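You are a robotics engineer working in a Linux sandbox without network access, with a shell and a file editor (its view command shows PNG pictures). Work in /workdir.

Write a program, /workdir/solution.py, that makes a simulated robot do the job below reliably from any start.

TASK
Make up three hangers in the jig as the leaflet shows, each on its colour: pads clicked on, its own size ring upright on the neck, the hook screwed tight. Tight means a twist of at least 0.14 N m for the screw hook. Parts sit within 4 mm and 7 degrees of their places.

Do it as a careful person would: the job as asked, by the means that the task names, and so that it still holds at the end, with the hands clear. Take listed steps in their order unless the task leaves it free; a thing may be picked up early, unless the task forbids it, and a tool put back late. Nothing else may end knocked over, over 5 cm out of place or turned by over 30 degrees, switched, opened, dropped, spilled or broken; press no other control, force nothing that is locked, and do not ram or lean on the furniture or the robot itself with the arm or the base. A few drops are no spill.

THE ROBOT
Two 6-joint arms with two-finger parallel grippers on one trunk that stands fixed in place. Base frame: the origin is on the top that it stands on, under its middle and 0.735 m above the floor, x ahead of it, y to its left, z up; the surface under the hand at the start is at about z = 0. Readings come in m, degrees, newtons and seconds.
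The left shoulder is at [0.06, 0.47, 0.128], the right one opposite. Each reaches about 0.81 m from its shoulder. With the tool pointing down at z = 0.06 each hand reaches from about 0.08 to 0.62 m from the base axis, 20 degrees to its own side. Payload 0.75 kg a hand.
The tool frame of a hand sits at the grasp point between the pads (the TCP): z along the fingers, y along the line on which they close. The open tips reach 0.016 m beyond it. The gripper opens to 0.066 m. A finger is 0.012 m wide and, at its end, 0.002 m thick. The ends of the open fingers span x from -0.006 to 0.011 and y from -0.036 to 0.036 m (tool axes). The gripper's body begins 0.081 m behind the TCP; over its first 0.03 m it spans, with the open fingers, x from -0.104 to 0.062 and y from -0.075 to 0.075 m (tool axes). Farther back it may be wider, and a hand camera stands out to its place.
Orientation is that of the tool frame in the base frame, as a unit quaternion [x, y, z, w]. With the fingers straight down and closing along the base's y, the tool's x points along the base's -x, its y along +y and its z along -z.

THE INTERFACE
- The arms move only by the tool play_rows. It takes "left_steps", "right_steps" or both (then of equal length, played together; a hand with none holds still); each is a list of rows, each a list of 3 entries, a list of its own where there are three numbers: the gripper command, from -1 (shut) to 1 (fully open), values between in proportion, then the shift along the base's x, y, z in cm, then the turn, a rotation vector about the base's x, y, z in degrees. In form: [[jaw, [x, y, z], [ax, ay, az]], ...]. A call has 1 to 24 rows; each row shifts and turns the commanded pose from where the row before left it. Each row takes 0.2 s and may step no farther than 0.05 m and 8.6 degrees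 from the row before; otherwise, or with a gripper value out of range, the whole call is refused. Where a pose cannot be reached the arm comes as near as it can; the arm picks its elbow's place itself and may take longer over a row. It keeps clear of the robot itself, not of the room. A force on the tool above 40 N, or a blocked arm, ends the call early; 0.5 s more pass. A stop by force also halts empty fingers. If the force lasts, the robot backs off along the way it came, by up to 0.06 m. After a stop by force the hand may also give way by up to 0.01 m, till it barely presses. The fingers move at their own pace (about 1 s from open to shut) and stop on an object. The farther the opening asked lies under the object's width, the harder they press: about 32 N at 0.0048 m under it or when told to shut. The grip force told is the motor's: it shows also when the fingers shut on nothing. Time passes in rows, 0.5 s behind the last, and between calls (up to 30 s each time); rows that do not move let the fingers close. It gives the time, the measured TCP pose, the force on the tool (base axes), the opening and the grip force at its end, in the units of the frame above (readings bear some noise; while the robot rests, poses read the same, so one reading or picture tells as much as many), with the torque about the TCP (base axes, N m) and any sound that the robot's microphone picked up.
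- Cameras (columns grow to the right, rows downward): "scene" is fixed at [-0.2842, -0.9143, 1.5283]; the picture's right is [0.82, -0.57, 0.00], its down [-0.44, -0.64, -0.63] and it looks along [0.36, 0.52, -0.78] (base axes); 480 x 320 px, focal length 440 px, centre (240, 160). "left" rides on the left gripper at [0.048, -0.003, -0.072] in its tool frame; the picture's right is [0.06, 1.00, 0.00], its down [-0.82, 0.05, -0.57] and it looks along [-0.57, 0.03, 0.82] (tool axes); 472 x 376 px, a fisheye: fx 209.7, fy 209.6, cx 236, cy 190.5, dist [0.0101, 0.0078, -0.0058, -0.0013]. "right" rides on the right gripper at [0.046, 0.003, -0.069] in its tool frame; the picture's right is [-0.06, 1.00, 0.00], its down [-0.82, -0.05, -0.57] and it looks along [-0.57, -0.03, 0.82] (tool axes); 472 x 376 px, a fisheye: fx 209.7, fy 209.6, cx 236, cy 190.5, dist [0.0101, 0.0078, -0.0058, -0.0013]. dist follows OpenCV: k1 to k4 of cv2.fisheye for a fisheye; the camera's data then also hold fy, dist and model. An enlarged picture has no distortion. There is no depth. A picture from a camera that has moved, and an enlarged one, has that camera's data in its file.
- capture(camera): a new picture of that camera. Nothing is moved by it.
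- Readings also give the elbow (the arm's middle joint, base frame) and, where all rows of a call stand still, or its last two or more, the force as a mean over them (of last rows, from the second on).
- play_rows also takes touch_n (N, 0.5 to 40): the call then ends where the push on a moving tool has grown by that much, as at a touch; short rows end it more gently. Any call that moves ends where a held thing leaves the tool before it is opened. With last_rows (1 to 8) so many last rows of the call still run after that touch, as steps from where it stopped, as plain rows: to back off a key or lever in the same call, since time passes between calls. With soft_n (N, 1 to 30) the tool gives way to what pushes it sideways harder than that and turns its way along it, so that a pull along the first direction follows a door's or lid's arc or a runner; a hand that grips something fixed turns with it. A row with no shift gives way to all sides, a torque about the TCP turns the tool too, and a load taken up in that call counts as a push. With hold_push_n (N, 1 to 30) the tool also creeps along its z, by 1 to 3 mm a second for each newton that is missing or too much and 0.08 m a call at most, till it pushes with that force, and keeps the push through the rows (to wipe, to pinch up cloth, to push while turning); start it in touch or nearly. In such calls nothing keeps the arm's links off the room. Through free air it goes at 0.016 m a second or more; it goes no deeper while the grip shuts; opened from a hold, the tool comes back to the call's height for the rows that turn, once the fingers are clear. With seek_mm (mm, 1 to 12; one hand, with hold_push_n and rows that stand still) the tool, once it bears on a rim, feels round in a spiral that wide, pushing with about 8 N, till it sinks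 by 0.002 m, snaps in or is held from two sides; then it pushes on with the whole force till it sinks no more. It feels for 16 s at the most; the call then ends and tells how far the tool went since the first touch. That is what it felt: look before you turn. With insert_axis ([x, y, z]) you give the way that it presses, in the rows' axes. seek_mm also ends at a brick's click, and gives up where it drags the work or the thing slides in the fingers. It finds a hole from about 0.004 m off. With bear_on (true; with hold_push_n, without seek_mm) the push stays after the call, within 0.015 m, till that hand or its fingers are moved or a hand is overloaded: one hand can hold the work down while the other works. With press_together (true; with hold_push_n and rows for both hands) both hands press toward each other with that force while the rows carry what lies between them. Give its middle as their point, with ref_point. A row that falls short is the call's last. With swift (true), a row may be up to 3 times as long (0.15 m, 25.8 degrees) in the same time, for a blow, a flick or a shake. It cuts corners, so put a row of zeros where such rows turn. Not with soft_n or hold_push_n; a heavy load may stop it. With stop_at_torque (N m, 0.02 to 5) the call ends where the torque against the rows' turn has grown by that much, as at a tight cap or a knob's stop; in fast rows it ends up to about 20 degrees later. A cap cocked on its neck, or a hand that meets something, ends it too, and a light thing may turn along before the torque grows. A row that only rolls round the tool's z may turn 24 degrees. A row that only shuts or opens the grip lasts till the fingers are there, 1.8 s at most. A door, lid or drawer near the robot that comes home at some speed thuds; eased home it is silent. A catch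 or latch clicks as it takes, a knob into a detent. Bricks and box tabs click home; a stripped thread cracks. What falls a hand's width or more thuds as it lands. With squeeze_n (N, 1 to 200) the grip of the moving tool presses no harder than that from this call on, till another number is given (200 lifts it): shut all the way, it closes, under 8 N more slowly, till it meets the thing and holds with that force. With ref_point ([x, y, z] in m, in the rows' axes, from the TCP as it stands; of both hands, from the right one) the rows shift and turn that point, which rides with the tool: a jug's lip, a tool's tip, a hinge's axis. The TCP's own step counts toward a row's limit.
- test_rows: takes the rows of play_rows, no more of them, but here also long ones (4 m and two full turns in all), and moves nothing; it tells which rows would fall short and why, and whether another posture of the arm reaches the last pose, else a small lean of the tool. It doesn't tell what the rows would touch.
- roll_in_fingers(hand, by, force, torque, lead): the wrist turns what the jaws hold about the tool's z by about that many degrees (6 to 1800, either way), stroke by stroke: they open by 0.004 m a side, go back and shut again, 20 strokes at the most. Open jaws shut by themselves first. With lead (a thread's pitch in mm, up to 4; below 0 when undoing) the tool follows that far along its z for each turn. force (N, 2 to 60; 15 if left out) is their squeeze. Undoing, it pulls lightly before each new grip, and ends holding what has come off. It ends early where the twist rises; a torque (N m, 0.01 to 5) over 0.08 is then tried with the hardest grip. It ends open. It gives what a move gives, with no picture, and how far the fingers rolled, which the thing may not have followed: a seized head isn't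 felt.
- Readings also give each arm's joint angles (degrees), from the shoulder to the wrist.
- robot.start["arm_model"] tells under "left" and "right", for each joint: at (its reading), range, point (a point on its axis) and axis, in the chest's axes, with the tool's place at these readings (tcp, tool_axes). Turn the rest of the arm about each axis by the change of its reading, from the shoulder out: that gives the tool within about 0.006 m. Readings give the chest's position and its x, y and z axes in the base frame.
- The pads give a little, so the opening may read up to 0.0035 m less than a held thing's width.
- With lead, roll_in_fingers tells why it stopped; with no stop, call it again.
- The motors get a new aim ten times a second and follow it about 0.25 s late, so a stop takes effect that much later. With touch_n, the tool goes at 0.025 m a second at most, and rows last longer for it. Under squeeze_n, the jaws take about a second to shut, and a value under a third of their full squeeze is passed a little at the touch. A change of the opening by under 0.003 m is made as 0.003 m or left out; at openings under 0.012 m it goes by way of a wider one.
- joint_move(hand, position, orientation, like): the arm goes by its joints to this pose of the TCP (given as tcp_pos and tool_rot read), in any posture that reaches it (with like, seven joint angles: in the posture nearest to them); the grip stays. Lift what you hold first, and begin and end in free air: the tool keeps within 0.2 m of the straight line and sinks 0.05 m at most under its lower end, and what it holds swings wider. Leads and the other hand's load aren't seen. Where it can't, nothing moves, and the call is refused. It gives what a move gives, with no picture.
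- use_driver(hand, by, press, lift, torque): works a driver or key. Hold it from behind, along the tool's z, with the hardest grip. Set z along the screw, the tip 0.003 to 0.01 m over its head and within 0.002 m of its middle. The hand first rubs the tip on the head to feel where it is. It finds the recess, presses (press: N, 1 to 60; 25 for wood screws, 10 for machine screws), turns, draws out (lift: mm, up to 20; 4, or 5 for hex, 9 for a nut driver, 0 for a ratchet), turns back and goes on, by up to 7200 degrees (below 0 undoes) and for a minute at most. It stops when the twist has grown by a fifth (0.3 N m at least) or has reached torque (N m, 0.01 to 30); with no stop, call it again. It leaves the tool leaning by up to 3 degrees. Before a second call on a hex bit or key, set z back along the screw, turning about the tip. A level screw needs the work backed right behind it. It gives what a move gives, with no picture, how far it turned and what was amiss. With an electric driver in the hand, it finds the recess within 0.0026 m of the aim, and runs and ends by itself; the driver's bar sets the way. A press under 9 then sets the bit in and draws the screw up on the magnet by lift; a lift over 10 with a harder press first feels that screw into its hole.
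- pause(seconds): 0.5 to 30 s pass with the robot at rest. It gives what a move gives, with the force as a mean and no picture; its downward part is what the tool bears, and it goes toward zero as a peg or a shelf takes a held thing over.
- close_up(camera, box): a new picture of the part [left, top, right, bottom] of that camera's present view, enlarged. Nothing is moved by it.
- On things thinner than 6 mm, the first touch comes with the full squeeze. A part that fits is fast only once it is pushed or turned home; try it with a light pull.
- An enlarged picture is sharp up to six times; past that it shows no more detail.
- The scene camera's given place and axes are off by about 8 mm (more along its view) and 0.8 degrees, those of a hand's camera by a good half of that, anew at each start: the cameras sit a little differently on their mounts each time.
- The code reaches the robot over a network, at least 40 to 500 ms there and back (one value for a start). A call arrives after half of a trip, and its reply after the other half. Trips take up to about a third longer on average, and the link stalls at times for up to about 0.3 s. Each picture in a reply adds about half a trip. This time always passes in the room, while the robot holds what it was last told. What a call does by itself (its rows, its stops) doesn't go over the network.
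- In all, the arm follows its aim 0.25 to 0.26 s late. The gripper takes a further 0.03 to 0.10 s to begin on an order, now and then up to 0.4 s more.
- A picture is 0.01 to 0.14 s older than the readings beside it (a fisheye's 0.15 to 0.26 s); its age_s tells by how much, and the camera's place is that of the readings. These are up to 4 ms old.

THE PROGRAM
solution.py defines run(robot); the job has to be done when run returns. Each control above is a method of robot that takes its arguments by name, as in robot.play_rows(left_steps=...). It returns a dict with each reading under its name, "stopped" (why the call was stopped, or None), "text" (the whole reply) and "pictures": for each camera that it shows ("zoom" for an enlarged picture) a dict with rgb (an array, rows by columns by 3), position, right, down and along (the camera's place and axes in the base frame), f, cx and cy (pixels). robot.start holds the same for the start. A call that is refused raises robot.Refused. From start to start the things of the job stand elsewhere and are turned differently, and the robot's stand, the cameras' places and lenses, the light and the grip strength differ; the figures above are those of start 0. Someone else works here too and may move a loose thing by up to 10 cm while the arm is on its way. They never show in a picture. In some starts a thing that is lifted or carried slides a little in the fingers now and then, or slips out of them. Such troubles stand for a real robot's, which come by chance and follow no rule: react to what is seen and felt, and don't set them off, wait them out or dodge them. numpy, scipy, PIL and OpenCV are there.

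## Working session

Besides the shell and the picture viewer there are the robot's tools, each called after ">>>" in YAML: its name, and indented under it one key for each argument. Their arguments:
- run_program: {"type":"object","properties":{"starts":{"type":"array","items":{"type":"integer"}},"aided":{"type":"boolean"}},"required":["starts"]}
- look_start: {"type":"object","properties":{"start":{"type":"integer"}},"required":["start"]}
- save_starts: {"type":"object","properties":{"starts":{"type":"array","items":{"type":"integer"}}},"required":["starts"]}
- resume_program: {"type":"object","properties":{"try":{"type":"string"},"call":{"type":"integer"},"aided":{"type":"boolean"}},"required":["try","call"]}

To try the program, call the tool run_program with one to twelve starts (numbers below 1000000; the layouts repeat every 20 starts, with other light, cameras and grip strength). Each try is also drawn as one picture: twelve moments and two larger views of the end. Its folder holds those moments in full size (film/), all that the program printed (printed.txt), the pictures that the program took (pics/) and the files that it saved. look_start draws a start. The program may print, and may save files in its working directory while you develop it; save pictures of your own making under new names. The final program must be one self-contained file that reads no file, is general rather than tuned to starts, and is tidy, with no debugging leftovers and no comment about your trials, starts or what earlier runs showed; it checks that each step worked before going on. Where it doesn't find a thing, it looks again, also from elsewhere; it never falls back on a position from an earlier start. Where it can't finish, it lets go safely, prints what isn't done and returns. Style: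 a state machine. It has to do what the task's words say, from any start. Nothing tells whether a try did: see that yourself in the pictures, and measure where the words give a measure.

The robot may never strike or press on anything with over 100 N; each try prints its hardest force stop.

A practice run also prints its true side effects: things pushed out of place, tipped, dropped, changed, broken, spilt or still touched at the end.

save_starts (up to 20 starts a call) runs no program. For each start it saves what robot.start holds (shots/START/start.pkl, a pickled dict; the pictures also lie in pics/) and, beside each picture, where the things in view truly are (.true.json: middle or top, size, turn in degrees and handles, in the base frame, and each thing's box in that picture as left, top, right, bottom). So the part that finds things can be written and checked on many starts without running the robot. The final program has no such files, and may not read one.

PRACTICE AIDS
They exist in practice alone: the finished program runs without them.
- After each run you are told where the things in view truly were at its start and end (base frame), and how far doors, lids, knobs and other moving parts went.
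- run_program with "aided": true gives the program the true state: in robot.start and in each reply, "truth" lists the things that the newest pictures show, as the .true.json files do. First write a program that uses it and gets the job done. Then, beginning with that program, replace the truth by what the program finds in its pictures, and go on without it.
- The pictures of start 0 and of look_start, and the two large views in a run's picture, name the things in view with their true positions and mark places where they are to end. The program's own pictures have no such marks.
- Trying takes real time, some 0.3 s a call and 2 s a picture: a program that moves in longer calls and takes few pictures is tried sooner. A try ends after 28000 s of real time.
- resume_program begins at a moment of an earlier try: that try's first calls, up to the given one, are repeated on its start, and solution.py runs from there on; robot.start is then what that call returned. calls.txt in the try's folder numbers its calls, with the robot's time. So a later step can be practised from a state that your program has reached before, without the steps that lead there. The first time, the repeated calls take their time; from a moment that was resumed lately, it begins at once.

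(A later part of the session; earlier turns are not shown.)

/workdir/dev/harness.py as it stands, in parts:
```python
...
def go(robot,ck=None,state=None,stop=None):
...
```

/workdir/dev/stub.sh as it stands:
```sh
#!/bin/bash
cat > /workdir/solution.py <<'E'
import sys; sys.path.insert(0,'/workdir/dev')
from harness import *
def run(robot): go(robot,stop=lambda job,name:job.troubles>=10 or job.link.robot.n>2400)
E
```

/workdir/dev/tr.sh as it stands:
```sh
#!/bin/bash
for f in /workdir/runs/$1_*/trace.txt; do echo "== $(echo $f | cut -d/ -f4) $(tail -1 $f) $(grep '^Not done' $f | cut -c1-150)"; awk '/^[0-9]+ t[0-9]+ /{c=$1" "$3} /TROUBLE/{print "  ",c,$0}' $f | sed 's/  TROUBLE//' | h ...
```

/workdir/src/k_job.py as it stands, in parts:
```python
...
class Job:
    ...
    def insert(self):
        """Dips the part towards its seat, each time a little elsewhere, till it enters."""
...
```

>>> resume_program:
  try: "042_start67"
  call: 771

```text
start 67: the program ran to its end; ended at 1326 s after 133 calls; force stops 0; side effects: none; picture: runs/046_start67/film.png
truly, at the start (base frame, m): yellow hanger middle [0.37, 0.267, 0.055], turned 0.0 degrees; yellow size ring middle [0.401, -0.389, 0.019], turned -132.0 degrees; red hanger middle [0.382, 0.401, 0.051], turned 166.0 degrees; red size ring middle [0.206, -0.256, 0.019], turned 67.0 degrees; blue hanger middle [0.37, 0.205, 0.055], turned 0.0 degrees; blue size ring middle [0.427, -0.339, 0.019], turned -108.0 degrees; screw hook middle [0.549, -0.367, 0.012], turned -68.0 degrees; shoulder pad middle [0.212, -0.331, 0.022], turned -5.0 degrees; shoulder pad middle [0.269, -0.292, 0.022], turned -89.0 degrees; screw hook middle [0.314, -0.205, 0.018], turned 131.0 degrees;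 shoulder pad middle [0.216, -0.143, 0.022], turned -22.0 degrees; shoulder pad middle [0.536, -0.439, 0.017], turned 117.0 degrees; screw hook middle [0.454, -0.191, 0.018], turned -88.0 degrees; shoulder pad middle [0.24, -0.44, 0.017], turned -152.0 degrees; shoulder pad middle [0.414, -0.252, 0.022], turned 159.0 degrees; hanger jig middle [0.37, -0.01, 0.027], turned -90.0 degrees
truly, at the end (base frame, m): yellow hanger middle [0.291, -0.009, 0.075], turned -90.0 degrees; yellow size ring middle [0.29, -0.009, 0.111], turned -8.0 degrees; red hanger middle [0.371, -0.009, 0.075], turned -90.0 degrees; red size ring middle [0.371, -0.008, 0.111], turned -129.0 degrees; blue hanger middle [0.451, -0.01, 0.075], turned 90.0 degrees; blue size ring middle [0.451, -0.011, 0.111], turned -157.0 degrees; screw hook middle [0.451, -0.01, 0.15], turned 89.0 degrees; shoulder pad middle [0.37, -0.123, 0.059], turned -90.0 degrees; shoulder pad middle [0.451, -0.124, 0.059], turned 90.0 degrees; screw hook middle [0.314, -0.205, 0.018], turned 131.0 degrees; shoulder pad middle [0.371, 0.105, 0.059], turned -90.0 degrees; shoulder pad middle [0.291, 0.105, 0.059], turned -90.0 degrees; screw hook middle [0.371, -0.009, 0.156], turned 89.0 degrees; shoulder pad middle [0.291, -0.123, 0.059], turned -91.0 degrees; shoulder pad middle [0.451, 0.104, 0.059], turned -90.0 degrees; hanger jig middle [0.371, -0.01, 0.027], turned -90.0 degrees
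```

```bash
cd /workdir; head -70 runs/046_start67/trace.txt | cut -c1-160
```

```text
771 t1141 check
    v1 follow 0.44 [80.9  0.7 31. ] lean 0.2
    v2 hook NO 0.30/296 at [ 88.7   5.9 142.9] tilt 25 moved 1.9/26
    v3 follow 0.38 [80.9  0.7 31. ] lean 0.2
    v4 hook NO 0.28/313 at [ 83.4   2.4 143.2] tilt 4 moved 1.2/5
    v5 follow 0.34 [80.9  0.7 31. ] lean 0.2
    v6 hook NO 0.25/277 at [ 90.7  -3.4 142.4] tilt 23 moved 3.3/25
    v7 follow 0.41 [80.9  0.7 31. ] lean 0.2
    v8 hook NO 0.34/294 at [ 80.3  -4.4 152.4] tilt 5 moved 11.7/7
    v9 follow 0.50 [80.9  0.7 31. ] lean 0.2
    v10 hook ok 0.55/291 at [ 83.8   2.3 149.9] tilt 3 moved 7.5/5
  TROUBLE the hook of the blue hanger is off by 7.8 mm and 3 degrees
check: the hook of the blue hanger is off by 7.8 mm and 3 degrees
803 t1187 recover
804 t1190 choose
804 t1190 review
    v11 follow 0.95 [84.3  9.1 37.9] lean 2.7
809 t1198 straighten
820 t1218 review
    v12 follow 0.95 [80.4 -0.5 31. ] lean 0.1
825 t1226 choose
825 t1226 check
    v13 follow 0.96 [80.3 -0.5 31. ] lean 0.1
    v14 hook NO 0.26/320 at [ 69.   -4.2 145.7] tilt 19 moved 8.4/17
    v15 follow 0.94 [80.2 -0.4 31. ] lean 0.0
    v16 hook ok 0.53/321 at [ 79.1  -0.4 143.8] tilt 0 moved 7.8/3
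833 t1233 choose
  > hook of the red hanger right cost 7.7 final from [  90. -180.   18.] lean 33 cpu 0
833 t1233 approach
    v17 hook ok 0.57/274 at [  89.7 -180.    18.3] tilt 96 moved 0.8/1
839 t1243 grasp
    v18 hook ok 0.59/224 at [  89.3 -179.1   52.9] tilt 95 moved 1.0/2
845 t1250 carry
849 t1260 insert
    v19 hook ok 0.43/227 at [  0.8   2.2 177.4] tilt 3 moved 0.9/4
    v20 hook NO 0.36/230 at [ -0.7   2.6 177. ] tilt 3 moved 1.8/9
    v21 follow 0.70 [-0.2  0.6 31. ] lean 0.0
    peck [ 1.9  0.6 12.6] [-0.2, -0.1, 8.3] 0.0184
    v22 hook ok 0.40/230 at [ -0.5   0.  175.2] tilt 0 moved 0.1/1
    v23 hook ok 0.40/233 at [  1.1   0.3 174.1] tilt 4 moved 1.0/4
    v24 follow 0.65 [-0.6  0.6 31. ] lean 0.2
    peck [ 1.8  0.1 12.8] [-1.8, -1.6, 9.1] 0.0184
    v25 hook ok 0.40/229 at [ -1.1   2.4 176.2] tilt 1 moved 0.1/1
    v26 hook ok 0.45/232 at [  0.4   2.7 175.3] tilt 5 moved 1.0/5
    v27 follow 0.59 [-0.4  0.6 31. ] lean 0.1
    peck [ 2.3 -0.9 12.7] [-0.3, 1.3, 8.8] 0.0184
    v28 hook NO 0.39/228 at [ -1.7   0.3 177.6] tilt 0 moved 0.1/1
    v29 hook ok 0.44/232 at [ -0.2   0.6 176.6] tilt 5 moved 1.0/5
    v30 follow 0.63 [-0.5  0.3 31. ] lean 0.2
    peck [ 1.7  1.  12.7] [-0.7, 0.3, 8.2] 0.0184
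    v31 hook NO 0.39/227 at [ -2.    1.  177.4] tilt 0 moved 0.1/0
    v32 hook ok 0.42/232 at [ -0.5   1.3 176.4] tilt 4 moved 1.0/4
    v33 follow 0.71 [ 0.2  0.8 31. ] lean 7.7
    peck [ 4.3 -0.3 11.5] [1.6, 4.7, 10.2] 0.0184
    v34 hook NO 0.36/230 at [ 19.2   1.6 173.7] tilt 8 moved 0.3/2
    v35 hook ok 0.47/230 at [ 20.8   1.8 172.8] tilt 13 moved 1.0/5
    v36 follow 0.67 [-0.4  0.4 31. ] lean 0.1
    peck [ 3.1  0.2 12.6] [-0.9, -1.8, 9.5] 0.0184
    v37 hook ok 0.43/227 at [ -0.6   0.1 177.5] tilt 0 moved 0.2/1
    v38 hook ok 0.43/233 at [  1.    0.4 176.5] tilt 5 moved 1.0/5
    v39 follow 0.72 [-0.6  0.6 31. ] lean 0.1
    peck [ 1.3  2.2 12.8] [-0.6, 2.3, 9.9] 0.0184
    v40 hook ok 0.40/227 at [ -2.8   0.8 175.6] tilt 0 moved 0.1/0
    v41 hook ok 0.42/230 at [ -1.2   1.1 174.5] tilt 5 moved 1.0/5
    v42 follow 0.60 [-0.4  0.6 31. ] lean 0.1
    peck [ 2.  -1.5 12.9] [-0.5, 0.8, 9.0] 0.0184
    v43 hook ok 0.40/225 at [ -0.6  -0.3 176.4] tilt 1 moved 0.2/1
    v44 hook ok 0.43/230 at [  1.    0.  175.2] tilt 5 moved 1.1/5
    v45 follow 0.62 [-0.5  0.5 31. ] lean 0.2
    peck [3.  1.  6.9] [-1.1, -0.8, 5.0] 0.0184
```

```bash
cd /workdir; grep -n "1089" runs/042_start66/trace.txt | head; ls runs/042_start66/ck | grep -E "^10[0-8]" | tr '\n' ' '; cat > solution.py <<'E'
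import sys; sys.path.insert(0,'/workdir/dev')
from harness import *
def run(robot): go(robot,ck=('042_start66',1089),state='choose',stop=lambda job,name:job.troubles>=7 or job.link.robot.n>1500)
E
```

```text
497:1089 t1770 choose
500:1089 t1770 recover
1066_check.gz 1089_choose.gz 1089_recover.gz 
```

>>> resume_program:
  try: "042_start66"
  call: 1089

```text
start 66: the program ran to its end; ended at 2238 s after 231 calls; force stops 0; side effects: none; picture: runs/047_start66/film.png
truly, at the start (base frame, m): yellow hanger middle [0.37, 0.317, 0.055], turned 0.0 degrees; yellow size ring middle [0.507, -0.235, 0.019], turned -30.0 degrees; red hanger middle [0.421, 0.43, 0.055], turned 9.0 degrees; red size ring middle [0.209, -0.093, 0.019], turned 164.0 degrees; blue hanger middle [0.37, 0.255, 0.055], turned 0.0 degrees; blue size ring middle [0.383, -0.146, 0.019], turned 138.0 degrees; screw hook middle [0.19, -0.163, 0.013], turned -114.0 degrees; shoulder pad middle [0.302, -0.267, 0.022], turned -76.0 degrees; shoulder pad middle [0.213, 0.037, 0.022], turned -109.0 degrees; screw hook middle [0.477, -0.374, 0.013], turned 148.0 degrees; shoulder pad middle [0.394, -0.222, 0.022], turned -174.0 degrees; shoulder pad middle [0.359, -0.385, 0.017], turned 178.0 degrees; screw hook middle [0.43, -0.159, 0.018], turned 110.0 degrees; shoulder pad middle [0.239, -0.244, 0.022], turned 39.0 degrees; shoulder pad middle [0.219, -0.387, 0.02], turned -143.0 degrees; hanger jig middle [0.37, 0.04, 0.027], turned -90.0 degrees
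truly, at the end (base frame, m): yellow hanger middle [0.291, 0.04, 0.075], turned -90.0 degrees; yellow size ring middle [0.291, 0.039, 0.111], turned 39.0 degrees; red hanger middle [0.371, 0.04, 0.075], turned 90.0 degrees; red size ring middle [0.37, 0.04, 0.111], turned -142.0 degrees; blue hanger middle [0.451, 0.041, 0.075], turned 90.0 degrees; blue size ring middle [0.45, 0.041, 0.111], turned 50.0 degrees; screw hook middle [0.291, 0.04, 0.15], turned -90.0 degrees; shoulder pad middle [0.292, 0.154, 0.059], turned -90.0 degrees; shoulder pad middle [0.451, 0.155, 0.059], turned 90.0 degrees; screw hook middle [0.451, 0.041, 0.15], turned 88.0 degrees; shoulder pad middle [0.372, 0.154, 0.059], turned -89.0 degrees; shoulder pad middle [0.29, -0.074, 0.059], turned 90.0 degrees; screw hook middle [0.371, 0.04, 0.15], turned 88.0 degrees; shoulder pad middle [0.451, -0.073, 0.059], turned -90.0 degrees; shoulder pad middle [0.371, -0.074, 0.059], turned 90.0 degrees; yellow rain smock middle [0.401, -0.635, 0.034], its own corners (two of the hem, then the upper outer ends) [[0.368, -0.644, 0.006], [0.352, -0.66, 0.007], [0.397, -0.745, 0.005], [0.321, -0.544, 0.005]], the middle of its top edge [0.539, -0.67, 0.005], 25% lying open
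```

```bash
cd /workdir; grep -v "^    " runs/047_start66/trace.txt | cut -c1-160 | head -70
```

```text
1089 t1770 choose
  > red hanger left cost 1.9 final from [-0. -0. 64.] lean 30 cpu 2
1089 t1770 approach
1096 t1786 grasp
1102 t1795 hold_aside
1105 t1802 choose
1105 t1802 make_room
  > aside hook right cost 1.7 rest [ -39.5 -241.9   23.9] [ 57 -99 -85] from [30. 18. 38.] lean 29 cpu 2
1105 t1802 approach
1110 t1812 grasp
1116 t1822 carry
1119 t1830 put_down
1124 t1837 choose
1124 t1837 make_room
1124 t1837 choose
1124 t1837 resume
1127 t1844 carry
1130 t1852 insert
1137 t1860 check
1138 t1860 choose
1138 t1860 check
1140 t1860 choose
1140 t1860 check
1149 t1874 choose
1149 t1874 check
1151 t1874 choose
1151 t1874 check
1153 t1874 choose
  > hook of the yellow hanger right cost 8.2 final from [ -60. -230.   20.] lean 55 cpu 2
1153 t1874 approach
1162 t1899 grasp
1168 t1908 carry
1172 t1919 insert
1197 t1951 check
1199 t1951 screw
1295 t2200 choose
1295 t2200 review
1300 t2210 choose
1300 t2210 check
1302 t2210 choose
1302 t2210 inspect
1302 t2210 choose
1302 t2210 review
1307 t2218 choose
1307 t2218 review
1312 t2224 choose
1312 t2224 review
1317 t2230 choose
1317 t2230 inspect
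1317 t2230 finish
All three hangers are made up.
END t2238 calls 1320 cpu 23 troubles 2
```

View /workdir/runs/047_start66/film.png

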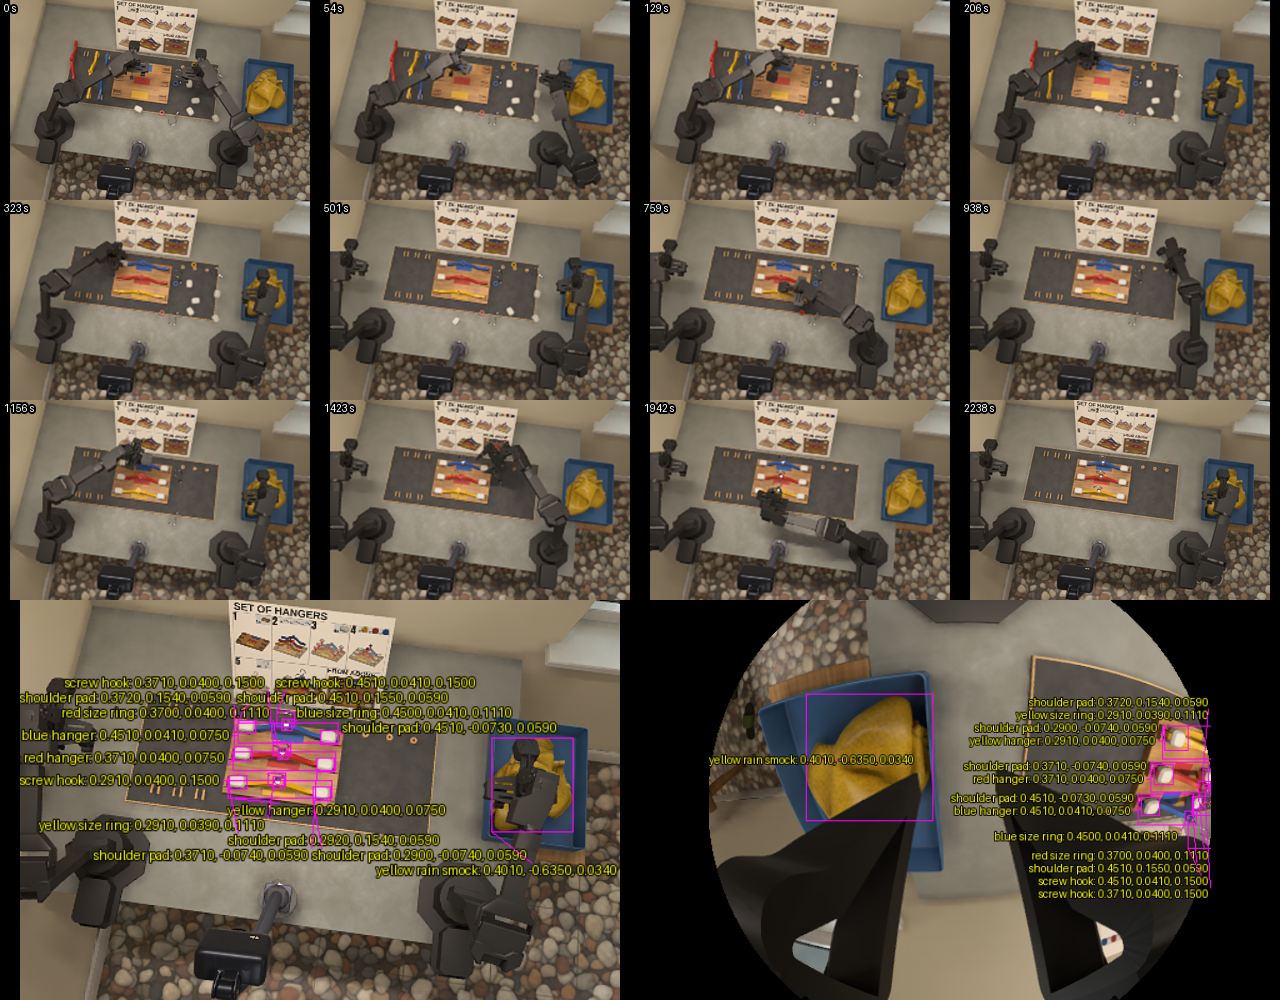

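```bash
cd /workdir; dev/stub.sh; df -h /workdir | tail -1; du -sh runs
```

```text
/dev/vda        252G   19G   63G  24% /
18G	runs
```

>>> run_program:
  starts: [74,75,76,77,78,79,80,84,85,89]

```text
start 74: the program ran to its end; ended at 1628 s after 1057 calls; force stops 0; side effects: none; picture: runs/048_start74/film.png
truly, at the start (base frame, m): yellow hanger middle [0.372, 0.429, 0.051], turned 158.0 degrees; yellow size ring middle [0.547, -0.257, 0.013], turned -57.0 degrees; red hanger middle [0.432, 0.302, 0.055], turned -12.0 degrees; red size ring middle [0.214, -0.089, 0.019], turned 137.0 degrees; blue hanger middle [0.37, 0.205, 0.055], turned 0.0 degrees; blue size ring middle [0.449, -0.383, 0.019], turned 131.0 degrees; screw hook middle [0.292, -0.295, 0.018], turned -149.0 degrees; shoulder pad middle [0.195, -0.34, 0.018], turned 158.0 degrees; shoulder pad middle [0.386, -0.371, 0.022], turned 124.0 degrees; screw hook middle [0.47, -0.444, 0.013], turned 17.0 degrees; shoulder pad middle [0.346, -0.439, 0.017], turned -13.0 degrees; shoulder pad middle [0.196, -0.259, 0.019], turned -134.0 degrees; screw hook middle [0.507, -0.329, 0.017], turned 49.0 degrees; shoulder pad middle [0.233, -0.418, 0.022], turned -3.0 degrees; shoulder pad middle [0.199, -0.178, 0.017], turned -81.0 degrees; hanger jig middle [0.37, -0.01, 0.027], turned -90.0 degrees
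truly, at the end (base frame, m): yellow hanger middle [0.291, -0.008, 0.075], turned 90.0 degrees; yellow size ring middle [0.291, -0.009, 0.111], turned -32.0 degrees; red hanger middle [0.371, -0.008, 0.075], turned 90.0 degrees; red size ring middle [0.371, -0.008, 0.111], turned 75.0 degrees; blue hanger middle [0.451, -0.009, 0.075], turned -90.0 degrees; blue size ring middle [0.45, -0.008, 0.111], turned -114.0 degrees; screw hook middle [0.451, -0.009, 0.15], turned 89.0 degrees; shoulder pad middle [0.371, -0.122, 0.059], turned 90.0 degrees; shoulder pad middle [0.451, 0.105, 0.059], turned -90.0 degrees; screw hook middle [0.371, -0.009, 0.15], turned 87.0 degrees; shoulder pad middle [0.29, -0.122, 0.059], turned -91.0 degrees; shoulder pad middle [0.371, 0.106, 0.059], turned 90.0 degrees; screw hook middle [0.291, -0.008, 0.15], turned 90.0 degrees; shoulder pad middle [0.291, 0.106, 0.059], turned -90.0 degrees; shoulder pad middle [0.45, -0.123, 0.059], turned 90.0 degrees; yellow rain smock middle [0.401, -0.685, 0.034], its own corners (two of the hem, then the upper outer ends) [[0.368, -0.694, 0.006], [0.352, -0.71, 0.007], [0.397, -0.795, 0.005], [0.321, -0.595, 0.005]], the middle of its top edge [0.539, -0.72, 0.005], 25% lying open

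start 75: the program ran to its end; ended at 1570 s after 963 calls; force stops 0; side effects: none; picture: runs/048_start75/film.png
truly, at the start (base frame, m): yellow hanger middle [0.37, 0.267, 0.055], turned 0.0 degrees; yellow size ring middle [0.544, -0.257, 0.014], turned -134.0 degrees; red hanger middle [0.37, 0.329, 0.055], turned 0.0 degrees; red size ring middle [0.511, -0.064, 0.019], turned -35.0 degrees; blue hanger middle [0.316, 0.175, 0.055], turned -6.0 degrees; blue size ring middle [0.356, -0.457, 0.008], turned -109.0 degrees; screw hook middle [0.254, -0.324, 0.018], turned -75.0 degrees; shoulder pad middle [0.255, -0.22, 0.022], turned -90.0 degrees; shoulder pad middle [0.211, -0.104, 0.022], turned 104.0 degrees; screw hook middle [0.485, -0.293, 0.056], turned -55.0 degrees; shoulder pad middle [0.195, -0.282, 0.017], turned -123.0 degrees; shoulder pad middle [0.45, -0.374, 0.022], turned 89.0 degrees; screw hook middle [0.323, -0.21, 0.018], turned 146.0 degrees; shoulder pad middle [0.25, -0.417, 0.022], turned 76.0 degrees; shoulder pad middle [0.365, -0.366, 0.022], turned -15.0 degrees; hanger jig middle [0.37, -0.01, 0.027], turned -90.0 degrees
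truly, at the end (base frame, m): yellow hanger middle [0.289, -0.008, 0.075], turned -91.0 degrees; yellow size ring middle [0.288, -0.008, 0.111], turned -104.0 degrees; red hanger middle [0.369, -0.009, 0.075], turned 89.0 degrees; red size ring middle [0.368, -0.009, 0.111], turned -49.0 degrees; blue hanger middle [0.449, -0.01, 0.075], turned -90.0 degrees; blue size ring middle [0.448, -0.009, 0.111], turned 39.0 degrees; screw hook middle [0.289, -0.009, 0.15], turned 35.0 degrees; shoulder pad middle [0.29, 0.105, 0.059], turned 90.0 degrees; shoulder pad middle [0.449, 0.104, 0.059], turned 90.0 degrees; screw hook middle [0.449, -0.009, 0.15], turned -89.0 degrees; shoulder pad middle [0.368, -0.123, 0.059], turned -91.0 degrees; shoulder pad middle [0.288, -0.122, 0.059], turned 89.0 degrees; screw hook middle [0.369, -0.009, 0.15], turned 89.0 degrees; shoulder pad middle [0.448, -0.124, 0.059], turned -90.0 degrees; shoulder pad middle [0.37, 0.105, 0.059], turned -90.0 degrees; yellow rain smock middle [0.401, -0.685, 0.034], its own corners (two of the hem, then the upper outer ends) [[0.368, -0.694, 0.006], [0.352, -0.71, 0.007], [0.397, -0.795, 0.005], [0.321, -0.594, 0.005]], the middle of its top edge [0.539, -0.72, 0.005], 25% lying open

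start 76: the program ran to its end; ended at 2025 s after 1174 calls; force stops 0; side effects: none; picture: runs/048_start76/film.png
truly, at the start (base frame, m): yellow hanger middle [0.441, 0.26, 0.055], turned 180.0 degrees; yellow size ring middle [0.391, -0.386, 0.019], turned -37.0 degrees; red hanger middle [0.336, 0.354, 0.055], turned 178.0 degrees; red size ring middle [0.225, -0.186, 0.019], turned 55.0 degrees; blue hanger middle [0.37, 0.205, 0.055], turned 0.0 degrees; screw hook middle [0.517, -0.16, 0.016], turned 110.0 degrees; shoulder pad middle [0.196, -0.133, 0.019], turned -166.0 degrees; shoulder pad middle [0.259, -0.31, 0.022], turned -72.0 degrees; screw hook middle [0.522, -0.278, 0.016], turned 149.0 degrees; shoulder pad middle [0.425, -0.279, 0.022], turned 101.0 degrees; shoulder pad middle [0.193, -0.251, 0.017], turned -67.0 degrees; screw hook middle [0.322, -0.205, 0.018], turned 53.0 degrees; shoulder pad middle [0.215, -0.444, 0.017], turned -93.0 degrees; shoulder pad middle [0.292, -0.438, 0.019], turned -128.0 degrees; hanger jig middle [0.37, -0.01, 0.027], turned -90.0 degrees; black work board middle [0.37, -0.01, 0.013], turned -90.0 degrees
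truly, at the end (base frame, m): yellow hanger middle [0.291, -0.008, 0.075], turned 90.0 degrees; yellow size ring middle [0.29, -0.008, 0.111], turned 150.0 degrees; red hanger middle [0.371, -0.008, 0.075], turned -90.0 degrees; red size ring middle [0.37, -0.008, 0.111], turned -59.0 degrees; blue hanger middle [0.451, -0.009, 0.075], turned -90.0 degrees; blue size ring middle [0.45, -0.008, 0.111], turned 81.0 degrees; screw hook middle [0.371, -0.008, 0.15], turned 89.0 degrees; shoulder pad middle [0.371, 0.106, 0.059], turned 90.0 degrees; screw hook middle [0.291, -0.008, 0.15], turned 90.0 degrees; shoulder pad middle [0.451, 0.105, 0.059], turned -90.0 degrees; shoulder pad middle [0.37, -0.122, 0.059], turned 90.0 degrees; screw hook middle [0.451, -0.009, 0.15], turned 88.0 degrees; shoulder pad middle [0.215, -0.445, 0.017], turned -92.0 degrees; shoulder pad middle [0.291, 0.106, 0.059], turned 90.0 degrees; yellow rain smock middle [0.401, -0.685, 0.034], its own corners (two of the hem, then the upper outer ends) [[0.368, -0.694, 0.006], [0.352, -0.71, 0.007], [0.397, -0.795, 0.005], [0.321, -0.594, 0.005]], the middle of its top edge [0.539, -0.72, 0.005], 25% lying open; smock tub middle [0.4, -0.7, 0.035], turned -90.0 degrees

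start 77: the program ran to its end; ended at 1903 s after 1156 calls; force stops 0; side effects: none; picture: runs/048_start77/film.png
truly, at the start (base frame, m): yellow hanger middle [0.37, 0.367, 0.055], turned 0.0 degrees; yellow size ring middle [0.308, -0.327, 0.019], turned 132.0 degrees; red hanger middle [0.37, 0.429, 0.055], turned 0.0 degrees; red size ring middle [0.525, 0.129, 0.019], turned 83.0 degrees; blue hanger middle [0.37, 0.305, 0.055], turned 0.0 degrees; blue size ring middle [0.207, -0.101, 0.019], turned 165.0 degrees; screw hook middle [0.187, 0.038, 0.012], turned 149.0 degrees; shoulder pad middle [0.267, -0.214, 0.022], turned 89.0 degrees; shoulder pad middle [0.48, -0.328, 0.022], turned 64.0 degrees; screw hook middle [0.406, -0.146, 0.018], turned -101.0 degrees; shoulder pad middle [0.478, -0.162, 0.022], turned 77.0 degrees; shoulder pad middle [0.197, -0.334, 0.017], turned -162.0 degrees; screw hook middle [0.197, -0.271, 0.011], turned 171.0 degrees; shoulder pad middle [0.327, -0.207, 0.022], turned 141.0 degrees; shoulder pad middle [0.39, -0.31, 0.022], turned -127.0 degrees; hanger jig middle [0.37, 0.09, 0.027], turned -90.0 degrees
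truly, at the end (base frame, m): yellow hanger middle [0.291, 0.09, 0.075], turned -90.0 degrees; yellow size ring middle [0.291, 0.09, 0.111], turned 45.0 degrees; red hanger middle [0.371, 0.091, 0.075], turned 90.0 degrees; red size ring middle [0.372, 0.09, 0.111], turned 48.0 degrees; blue hanger middle [0.451, 0.09, 0.075], turned 90.0 degrees; blue size ring middle [0.451, 0.089, 0.111], turned -159.0 degrees; screw hook middle [0.451, 0.09, 0.15], turned 89.0 degrees; shoulder pad middle [0.292, 0.204, 0.059], turned 90.0 degrees; shoulder pad middle [0.291, -0.024, 0.059], turned 89.0 degrees; screw hook middle [0.371, 0.091, 0.15], turned 89.0 degrees; shoulder pad middle [0.451, -0.024, 0.059], turned 90.0 degrees; shoulder pad middle [0.371, -0.023, 0.059], turned 90.0 degrees; screw hook middle [0.291, 0.09, 0.15], turned 120.0 degrees; shoulder pad middle [0.452, 0.204, 0.059], turned -90.0 degrees; shoulder pad middle [0.372, 0.205, 0.059], turned -90.0 degrees; yellow rain smock middle [0.401, -0.585, 0.034], its own corners (two of the hem, then the upper outer ends) [[0.368, -0.594, 0.006], [0.352, -0.61, 0.007], [0.397, -0.695, 0.005], [0.321, -0.495, 0.005]], the middle of its top edge [0.539, -0.62, 0.005], 25% lying open

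start 78: the program ran to its end; ended at 1511 s after 1020 calls; force stops 0; side effects: none; picture: runs/048_start78/film.png
truly, at the start (base frame, m): yellow hanger middle [0.384, 0.415, 0.051], turned 171.0 degrees; yellow size ring middle [0.377, -0.334, 0.019], turned 104.0 degrees; red hanger middle [0.37, 0.329, 0.055], turned 0.0 degrees; red size ring middle [0.378, -0.236, 0.019], turned -94.0 degrees; blue hanger middle [0.35, 0.206, 0.055], turned 168.0 degrees; blue size ring middle [0.192, -0.226, 0.012], turned -26.0 degrees; screw hook middle [0.545, -0.298, 0.012], turned -45.0 degrees; shoulder pad middle [0.209, -0.013, 0.022], turned 130.0 degrees; shoulder pad middle [0.262, -0.445, 0.017], turned 157.0 degrees; screw hook middle [0.508, -0.438, 0.01], turned 122.0 degrees; shoulder pad middle [0.306, -0.367, 0.022], turned 46.0 degrees; shoulder pad middle [0.211, -0.287, 0.022], turned -16.0 degrees; screw hook middle [0.405, -0.432, 0.013], turned -35.0 degrees; shoulder pad middle [0.263, -0.221, 0.022], turned 111.0 degrees; shoulder pad middle [0.199, -0.375, 0.02], turned 23.0 degrees; hanger jig middle [0.37, -0.01, 0.027], turned -90.0 degrees
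truly, at the end (base frame, m): yellow hanger middle [0.291, -0.01, 0.075], turned 90.0 degrees; yellow size ring middle [0.291, -0.009, 0.111], turned -49.0 degrees; red hanger middle [0.371, -0.009, 0.075], turned 90.0 degrees; red size ring middle [0.37, -0.01, 0.111], turned -166.0 degrees; blue hanger middle [0.451, -0.01, 0.075], turned 90.0 degrees; blue size ring middle [0.45, -0.011, 0.111], turned -143.0 degrees; screw hook middle [0.546, -0.298, 0.012], turned -45.0 degrees; shoulder pad middle [0.451, 0.104, 0.059], turned 90.0 degrees; shoulder pad middle [0.291, -0.124, 0.059], turned 90.0 degrees; screw hook middle [0.371, -0.009, 0.15], turned 90.0 degrees; shoulder pad middle [0.371, 0.105, 0.059], turned -90.0 degrees; shoulder pad middle [0.291, 0.104, 0.059], turned -90.0 degrees; screw hook middle [0.451, -0.01, 0.15], turned 78.0 degrees; shoulder pad middle [0.45, -0.124, 0.059], turned -90.0 degrees; shoulder pad middle [0.37, -0.123, 0.059], turned -90.0 degrees; yellow rain smock middle [0.401, -0.685, 0.034], its own corners (two of the hem, then the upper outer ends) [[0.368, -0.694, 0.006], [0.352, -0.71, 0.007], [0.397, -0.795, 0.005], [0.321, -0.595, 0.005]], the middle of its top edge [0.539, -0.72, 0.005], 25% lying open

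start 79: the program ran to its end; ended at 1655 s after 1111 calls; force stops 0; side effects: none; picture: runs/048_start79/film.png
truly, at the start (base frame, m): yellow hanger middle [0.37, 0.367, 0.055], turned 0.0 degrees; yellow size ring middle [0.373, -0.108, 0.019], turned -40.0 degrees; red hanger middle [0.399, 0.483, 0.055], turned 5.0 degrees; red size ring middle [0.485, -0.238, 0.019], turned -25.0 degrees; blue hanger middle [0.37, 0.305, 0.055], turned 0.0 degrees; blue size ring middle [0.545, -0.302, 0.013], turned 151.0 degrees; screw hook middle [0.292, -0.102, 0.018], turned 92.0 degrees; shoulder pad middle [0.357, -0.34, 0.017], turned 2.0 degrees; shoulder pad middle [0.194, -0.105, 0.018], turned 144.0 degrees; screw hook middle [0.194, -0.214, 0.012], turned 63.0 degrees; shoulder pad middle [0.423, -0.32, 0.022], turned 78.0 degrees; shoulder pad middle [0.217, -0.34, 0.017], turned 140.0 degrees; screw hook middle [0.471, -0.184, 0.018], turned 36.0 degrees; shoulder pad middle [0.222, -0.036, 0.022], turned 175.0 degrees; shoulder pad middle [0.337, -0.208, 0.022], turned -113.0 degrees; hanger jig middle [0.37, 0.09, 0.027], turned -90.0 degrees
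truly, at the end (base frame, m): yellow hanger middle [0.291, 0.091, 0.075], turned -90.0 degrees; yellow size ring middle [0.29, 0.091, 0.111], turned 38.0 degrees; red hanger middle [0.371, 0.09, 0.075], turned 90.0 degrees; red size ring middle [0.371, 0.091, 0.111], turned -22.0 degrees; blue hanger middle [0.451, 0.09, 0.075], turned 90.0 degrees; blue size ring middle [0.451, 0.09, 0.111], turned -158.0 degrees; screw hook middle [0.451, 0.089, 0.15], turned 87.0 degrees; shoulder pad middle [0.37, -0.024, 0.059], turned -90.0 degrees; shoulder pad middle [0.45, -0.024, 0.059], turned 90.0 degrees; screw hook middle [0.371, 0.09, 0.15], turned 89.0 degrees; shoulder pad middle [0.371, 0.204, 0.059], turned -90.0 degrees; shoulder pad middle [0.29, -0.023, 0.059], turned 89.0 degrees; screw hook middle [0.291, 0.091, 0.15], turned 90.0 degrees; shoulder pad middle [0.451, 0.204, 0.059], turned -90.0 degrees; shoulder pad middle [0.291, 0.205, 0.059], turned 90.0 degrees; yellow rain smock middle [0.401, -0.585, 0.034], its own corners (two of the hem, then the upper outer ends) [[0.368, -0.594, 0.006], [0.352, -0.61, 0.007], [0.397, -0.695, 0.005], [0.321, -0.494, 0.005]], the middle of its top edge [0.539, -0.62, 0.005], 25% lying open

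start 80: the program ran to its end; ended at 1718 s after 1137 calls; force stops 0; side effects: none; picture: runs/048_start80/film.png
truly, at the start (base frame, m): yellow hanger middle [0.37, 0.367, 0.055], turned 0.0 degrees; yellow size ring middle [0.404, -0.148, 0.019], turned -45.0 degrees; red hanger middle [0.417, 0.445, 0.055], turned 3.0 degrees; red size ring middle [0.187, -0.049, 0.013], turned -85.0 degrees; blue hanger middle [0.37, 0.305, 0.055], turned 0.0 degrees; blue size ring middle [0.363, -0.339, 0.014], turned -43.0 degrees; screw hook middle [0.514, -0.002, 0.017], turned 138.0 degrees; shoulder pad middle [0.429, -0.205, 0.022], turned 100.0 degrees; shoulder pad middle [0.547, -0.182, 0.017], turned 72.0 degrees; screw hook middle [0.54, -0.325, 0.007], turned -13.0 degrees; shoulder pad middle [0.308, -0.177, 0.022], turned -169.0 degrees; shoulder pad middle [0.224, -0.117, 0.022], turned -175.0 degrees; screw hook middle [0.469, -0.295, 0.018], turned -110.0 degrees; shoulder pad middle [0.245, -0.299, 0.022], turned 39.0 degrees; shoulder pad middle [0.196, 0.014, 0.019], turned 172.0 degrees; hanger jig middle [0.37, 0.09, 0.027], turned -90.0 degrees
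truly, at the end (base frame, m): yellow hanger middle [0.291, 0.09, 0.075], turned -90.0 degrees; yellow size ring middle [0.291, 0.09, 0.111], turned -94.0 degrees; red hanger middle [0.371, 0.091, 0.075], turned 90.0 degrees; red size ring middle [0.372, 0.091, 0.111], turned -168.0 degrees; blue hanger middle [0.451, 0.091, 0.075], turned 90.0 degrees; blue size ring middle [0.451, 0.091, 0.111], turned 77.0 degrees; screw hook middle [0.451, 0.091, 0.15], turned 87.0 degrees; shoulder pad middle [0.45, -0.023, 0.059], turned 90.0 degrees; shoulder pad middle [0.29, -0.024, 0.059], turned 90.0 degrees; screw hook middle [0.291, 0.09, 0.15], turned 88.0 degrees; shoulder pad middle [0.291, 0.204, 0.059], turned 90.0 degrees; shoulder pad middle [0.371, 0.205, 0.059], turned 90.0 degrees; screw hook middle [0.371, 0.091, 0.15], turned 88.0 degrees; shoulder pad middle [0.37, -0.023, 0.059], turned -90.0 degrees; shoulder pad middle [0.451, 0.205, 0.059], turned -90.0 degrees; yellow rain smock middle [0.401, -0.585, 0.034], its own corners (two of the hem, then the upper outer ends) [[0.368, -0.594, 0.006], [0.352, -0.61, 0.007], [0.397, -0.695, 0.005], [0.321, -0.495, 0.005]], the middle of its top edge [0.539, -0.62, 0.005], 25% lying open

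start 84: the program ran to its end; ended at 1767 s after 1027 calls; force stops 0; side effects: none; picture: runs/048_start84/film.png
truly, at the start (base frame, m): yellow hanger middle [0.37, 0.367, 0.055], turned 0.0 degrees; yellow size ring middle [0.187, -0.194, 0.013], turned 91.0 degrees; red hanger middle [0.328, 0.509, 0.051], turned -149.0 degrees; red size ring middle [0.548, -0.216, 0.008], turned 162.0 degrees; blue hanger middle [0.37, 0.305, 0.055], turned 0.0 degrees; blue size ring middle [0.321, -0.246, 0.019], turned 100.0 degrees; screw hook middle [0.201, -0.045, 0.012], turned 163.0 degrees; shoulder pad middle [0.447, -0.131, 0.022], turned -52.0 degrees; shoulder pad middle [0.361, -0.136, 0.022], turned -18.0 degrees; screw hook middle [0.507, -0.334, 0.014], turned -57.0 degrees; shoulder pad middle [0.393, -0.319, 0.022], turned -51.0 degrees; shoulder pad middle [0.274, -0.12, 0.022], turned -94.0 degrees; screw hook middle [0.427, -0.247, 0.018], turned 169.0 degrees; shoulder pad middle [0.241, -0.286, 0.022], turned 73.0 degrees; shoulder pad middle [0.318, -0.339, 0.017], turned 30.0 degrees; hanger jig middle [0.37, 0.09, 0.027], turned -90.0 degrees
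truly, at the end (base frame, m): yellow hanger middle [0.291, 0.09, 0.075], turned -90.0 degrees; yellow size ring middle [0.29, 0.089, 0.111], turned -91.0 degrees; red hanger middle [0.371, 0.09, 0.075], turned -90.0 degrees; red size ring middle [0.371, 0.089, 0.111], turned -142.0 degrees; blue hanger middle [0.451, 0.089, 0.075], turned 90.0 degrees; blue size ring middle [0.451, 0.089, 0.111], turned 25.0 degrees; screw hook middle [0.291, 0.09, 0.15], turned 72.0 degrees; shoulder pad middle [0.371, -0.024, 0.059], turned 90.0 degrees; shoulder pad middle [0.372, 0.204, 0.059], turned 90.0 degrees; screw hook middle [0.371, 0.09, 0.15], turned 89.0 degrees; shoulder pad middle [0.292, 0.204, 0.059], turned -90.0 degrees; shoulder pad middle [0.452, 0.203, 0.059], turned -90.0 degrees; screw hook middle [0.451, 0.089, 0.15], turned 87.0 degrees; shoulder pad middle [0.451, -0.025, 0.059], turned -90.0 degrees; shoulder pad middle [0.291, -0.024, 0.059], turned -90.0 degrees; yellow rain smock middle [0.401, -0.585, 0.034], its own corners (two of the hem, then the upper outer ends) [[0.368, -0.594, 0.006], [0.352, -0.61, 0.007], [0.397, -0.695, 0.005], [0.321, -0.494, 0.005]], the middle of its top edge [0.539, -0.62, 0.005], 25% lying open

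start 85: the program ran to its end; ended at 1844 s after 1070 calls; force stops 0; side effects: none; picture: runs/048_start85/film.png
truly, at the start (base frame, m): yellow hanger middle [0.37, 0.317, 0.055], turned 0.0 degrees; yellow size ring middle [0.244, -0.389, 0.014], turned -123.0 degrees; red hanger middle [0.455, 0.374, 0.054], turned 1.0 degrees; red size ring middle [0.311, -0.339, 0.019], turned 151.0 degrees; blue hanger middle [0.37, 0.255, 0.055], turned 0.0 degrees; blue size ring middle [0.351, -0.158, 0.019], turned -140.0 degrees; screw hook middle [0.533, -0.111, 0.012], turned -34.0 degrees; shoulder pad middle [0.263, -0.222, 0.022], turned 71.0 degrees; shoulder pad middle [0.192, -0.205, 0.017], turned -85.0 degrees; screw hook middle [0.52, -0.309, 0.017], turned 31.0 degrees; shoulder pad middle [0.188, -0.347, 0.016], turned 94.0 degrees; shoulder pad middle [0.364, -0.242, 0.022], turned 123.0 degrees; screw hook middle [0.508, -0.369, 0.014], turned 34.0 degrees; shoulder pad middle [0.327, -0.401, 0.016], turned -170.0 degrees; shoulder pad middle [0.438, -0.386, 0.017], turned 13.0 degrees; hanger jig middle [0.37, 0.04, 0.027], turned -90.0 degrees
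truly, at the end (base frame, m): yellow hanger middle [0.291, 0.04, 0.075], turned -90.0 degrees; yellow size ring middle [0.291, 0.039, 0.111], turned 43.0 degrees; red hanger middle [0.371, 0.04, 0.075], turned -90.0 degrees; red size ring middle [0.372, 0.04, 0.111], turned 55.0 degrees; blue hanger middle [0.451, 0.039, 0.075], turned 90.0 degrees; blue size ring middle [0.45, 0.039, 0.111], turned 135.0 degrees; screw hook middle [0.291, 0.04, 0.15], turned 90.0 degrees; shoulder pad middle [0.372, 0.154, 0.059], turned -90.0 degrees; shoulder pad middle [0.292, 0.154, 0.059], turned 90.0 degrees; screw hook middle [0.451, 0.039, 0.15], turned 88.0 degrees; shoulder pad middle [0.371, -0.074, 0.059], turned -90.0 degrees; shoulder pad middle [0.451, 0.153, 0.059], turned 90.0 degrees; screw hook middle [0.371, 0.04, 0.15], turned 89.0 degrees; shoulder pad middle [0.291, -0.074, 0.059], turned 89.0 degrees; shoulder pad middle [0.451, -0.075, 0.059], turned -90.0 degrees; yellow rain smock middle [0.401, -0.635, 0.034], its own corners (two of the hem, then the upper outer ends) [[0.368, -0.644, 0.006], [0.352, -0.66, 0.007], [0.397, -0.745, 0.005], [0.321, -0.544, 0.005]], the middle of its top edge [0.539, -0.67, 0.005], 25% lying open

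start 89: the program ran to its end; ended at 1998 s after 1263 calls; force stops 0; side effects: none; picture: runs/048_start89/film.png
truly, at the start (base frame, m): yellow hanger middle [0.47, 0.4, 0.051], turned 177.0 degrees; yellow size ring middle [0.547, -0.246, 0.013], turned 8.0 degrees; red hanger middle [0.421, 0.513, 0.051], turned 22.0 degrees; red size ring middle [0.218, -0.182, 0.019], turned -38.0 degrees; blue hanger middle [0.37, 0.305, 0.055], turned 0.0 degrees; blue size ring middle [0.427, -0.171, 0.019], turned 149.0 degrees; screw hook middle [0.554, -0.336, 0.011], turned -147.0 degrees; shoulder pad middle [0.293, -0.158, 0.022], turned 145.0 degrees; shoulder pad middle [0.513, -0.173, 0.022], turned -37.0 degrees; screw hook middle [0.523, -0.036, 0.018], turned 86.0 degrees; shoulder pad middle [0.381, -0.274, 0.022], turned -142.0 degrees; shoulder pad middle [0.251, -0.355, 0.011], turned -7.0 degrees; screw hook middle [0.469, -0.333, 0.014], turned 65.0 degrees; shoulder pad middle [0.313, -0.343, 0.017], turned 74.0 degrees; shoulder pad middle [0.314, -0.237, 0.022], turned 25.0 degrees; hanger jig middle [0.37, 0.09, 0.027], turned -90.0 degrees
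truly, at the end (base frame, m): yellow hanger middle [0.291, 0.091, 0.075], turned 90.0 degrees; yellow size ring middle [0.29, 0.091, 0.111], turned 59.0 degrees; red hanger middle [0.371, 0.09, 0.075], turned -90.0 degrees; red size ring middle [0.371, 0.09, 0.111], turned 106.0 degrees; blue hanger middle [0.451, 0.09, 0.075], turned 90.0 degrees; blue size ring middle [0.451, 0.091, 0.111], turned 99.0 degrees; screw hook middle [0.371, 0.09, 0.15], turned 89.0 degrees; shoulder pad middle [0.451, 0.204, 0.059], turned 90.0 degrees; shoulder pad middle [0.37, -0.024, 0.059], turned 90.0 degrees; screw hook middle [0.291, 0.091, 0.15], turned 90.0 degrees; shoulder pad middle [0.371, 0.204, 0.059], turned 90.0 degrees; shoulder pad middle [0.29, -0.023, 0.059], turned -91.0 degrees; screw hook middle [0.451, 0.09, 0.15], turned 88.0 degrees; shoulder pad middle [0.45, -0.024, 0.059], turned -90.0 degrees; shoulder pad middle [0.291, 0.205, 0.059], turned -90.0 degrees; yellow rain smock middle [0.401, -0.585, 0.034], its own corners (two of the hem, then the upper outer ends) [[0.368, -0.594, 0.006], [0.352, -0.61, 0.007], [0.397, -0.695, 0.005], [0.321, -0.495, 0.005]], the middle of its top edge [0.539, -0.62, 0.005], 25% lying open
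```

```bash
cd /workdir; dev/tr.sh 048
```

```text
== 048_start74 END t1628 calls 1057 cpu 60 troubles 0 
== 048_start75 END t1570 calls 963 cpu 53 troubles 0 
== 048_start76 END t2025 calls 1174 cpu 78 troubles 6 Not done: left pad of the yellow hanger
   445 grasp  the fingers ran into something
   461 grasp  the fingers ran into something
   477 grasp  the fingers ran into something
   493 grasp  the fingers ran into something
   509 grasp  the fingers ran into something
   525 grasp  the fingers ran into something
== 048_start77 END t1903 calls 1156 cpu 79 troubles 2 
   939 grasp  the hook is not in the fingers
   956 grasp  the hook is not in the fingers
== 048_start78 END t1511 calls 1020 cpu 76 troubles 4 Not done: hook of the yellow hanger
   901 grasp  the hook is not in the fingers
   930 grasp  the hook is not in the fingers
   960 grasp  the hook is not in the fingers
   991 grasp  the hook is not in the fingers
== 048_start79 END t1655 calls 1111 cpu 69 troubles 0 
== 048_start80 END t1718 calls 1137 cpu 70 troubles 0 
== 048_start84 END t1766 calls 1027 cpu 60 troubles 0 
== 048_start85 END t1844 calls 1070 cpu 65 troubles 0 
== 048_start89 END t1998 calls 1263 cpu 100 troubles 1 
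   1026 grasp  the hook is not in the fingers
```

```bash
cd /workdir; awk '/> hook of the yellow/{p=1} p' runs/048_start75/trace.txt | cut -c1-140 | head -60; echo; awk '/> hook of the yellow/{p=1} p' runs/048_start84/trace.txt | cut -c1-140 | head -60
```

```text
  > hook of the yellow hanger right cost 9.0 rest [  28.1 -229.5   23.9] [96 26 22] from [-109. -312.   18.] lean 9 cpu 2
795 t1240 approach
    bearings False 0.0
    bearings True 3.7
    v152 hook ok 0.67/287 at [-109.2 -311.6   18.2] tilt 96 moved 0.3/2
800 t1249 grasp
    v153 hook ok 0.79/265 at [-108.5 -311.3   54.1] tilt 96 moved 0.1/5
806 t1258 carry
809 t1264 put_down
    v154 hook ok 0.84/265 at [  41.5 -249.8   50.3] tilt 100 moved 0.6/2
814 t1270 choose
  > hook of the yellow hanger right cost 4.5 final from [  40. -250.   20.] lean 54 cpu 0
814 t1270 approach
    v155 hook ok 0.64/296 at [  40.3 -246.5   18.1] tilt 96 moved 5.0/3
819 t1275 grasp
    v156 hook ok 0.58/238 at [  41.5 -248.5   53.2] tilt 96 moved 1.5/3
    v157 hook ok 0.57/236 at [  41.7 -248.5   53. ] tilt 96 moved 1.4/3
825 t1283 carry
828 t1291 insert
    v158 hook ok 0.50/232 at [-80.2   0.5 177.4] tilt 0 moved 0.2/0
    v159 hook ok 0.52/232 at [-80.3   0.6 177.6] tilt 1 moved 0.5/1
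    v160 follow 0.92 [-79.8   0.8  31. ] lean 0.5
    peck [ 0.8 -0.4  5.9] [-1.0, -1.2, 4.3] 0.0181
    v161 hook ok 0.53/233 at [-77.5   0.5 149.3] tilt 1 moved 0.5/0
    v162 hook ok 0.54/233 at [-77.5   0.5 149.3] tilt 1 moved 0.5/0
    peck [ 1.2 -0.2  6.1] [-1.0, -1.2, 4.3] 0.0181
835 t1299 check
    v163 follow 0.89 [-79.8   0.5  31. ] lean 0.1
    v164 hook ok 0.63/290 at [-80.3   0.3 149. ] tilt 0 moved 0.5/0
837 t1299 screw
    v165 follow 0.82 [-80.1   0.2  31. ] lean 0.1
    twist -27>160 False 0.0046
    twist -25>163 False 0.0046
    twist -22>165 False 0.005
    twist -20>168 False 0.0046
    twist -17>169 False 0.0048
    twist -17>169 False 0.0046
    twist -16>169 False 0.0046
    twist -16>169 False 0.0044
    twist -17>169 False 0.0053
    twist -17>168 False 0.005
    twist -17>169 False 0.0046
    twist -16>169 False 0.0053
    ! 929 stopped in row 7 (right hand): the torque grew by the amount asked; the commanded pose is now the measured one
    twist -17>46 True 0.0071
938 t1541 choose
938 t1541 review
    v166 follow 0.90 [-79.4   1.1  31. ] lean 0.1
943 t1546 choose
943 t1546 check
    v167 follow 0.92 [-79.3   1.1  31. ] lean 0.1
    v168 hook ok 0.59/208 at [-81.1   1.1 143.7] tilt 2 moved 1.3/171
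945 t1546 choose
945 t1546 inspect
945 t1546 choose
945 t1546 review
    v169 follow 0.92 [-79.4   1.   31. ] lean 0.0
950 t1552 choose
950 t1552 review
    v170 follow 0.86 [ 0.6  0.8 31. ] lean 0.1

  > hook of the yellow hanger left cost 10.7 final from [-171. -141.   11.] lean 25 cpu 0
879 t1445 approach
    v163 hook ok 0.64/274 at [-170.7 -141.1   11. ] tilt 88 moved 0.3/2
884 t1453 grasp
    v164 hook ok 0.76/244 at [-169.8 -141.1   44.1] tilt 87 moved 0.6/1
890 t1462 carry
894 t1471 insert
    v165 hook ok 0.42/241 at [-78.6  -0.5 178.1] tilt 3 moved 0.7/3
    v166 hook ok 0.44/242 at [-78.5  -0.4 178.1] tilt 3 moved 0.7/3
    v167 follow 0.90 [-79.5   0.   31. ] lean 0.1
    peck [ 0.9 -0.2  5.3] [-0.8, 0.3, 4.3] 0.0184
    v168 hook ok 0.53/237 at [-78.7   0.1 148.6] tilt 0 moved 0.5/1
    v169 hook ok 0.54/237 at [-78.5   0.  148.6] tilt 1 moved 0.5/2
    peck [0.5 0.  5.4] [-0.8, 0.3, 4.3] 0.0184
901 t1479 check
    v170 follow 0.72 [-80.2   0.1  31. ] lean 0.1
    v171 hook ok 0.53/262 at [-80.8  -0.2 148.8] tilt 0 moved 0.8/1
903 t1479 screw
    v172 follow 0.77 [-79.4  -0.2  31. ] lean 0.1
    twist -146>41 False 0.0049
    twist -144>44 False 0.0053
    twist -141>47 False 0.0046
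    twist -138>50 False 0.0053
    twist -135>52 False 0.0049
    twist -133>55 False 0.0048
    twist -130>58 False 0.0048
    twist -127>60 False 0.0048
    twist -124>64 False 0.0049
    twist -122>67 False 0.0048
    twist -119>69 False 0.0046
    ! 989 stopped in row 22 (left hand): the torque grew by the amount asked; the commanded pose is now the measured one
    twist -116>69 True 0.0075
1000 t1724 choose
1000 t1724 review
    v173 follow 0.84 [-79.2  -0.5  31. ] lean 0.2
1005 t1734 choose
1005 t1734 check
    v174 follow 0.88 [-79.3  -0.4  31. ] lean 0.2
    v175 hook ok 0.58/276 at [-80.9  -0.6 144.1] tilt 0 moved 1.9/13
1007 t1734 choose
1007 t1734 inspect
1007 t1734 choose
1007 t1734 review
    v176 follow 0.86 [-79.8  -0.4  31. ] lean 0.1
1012 t1741 choose
1012 t1741 review
    v177 follow 0.81 [ 0.5 -0.2 31. ] lean 0.1
1017 t1746 choose
1017 t1746 review
    v178 follow 0.85 [80.5 -0.7 31. ] lean 0.0
1023 t1757 choose
1023 t1757 inspect
1023 t1757 finish
All three hangers are made up.
END t1766 calls 1027 cpu 60 troubles 0
```

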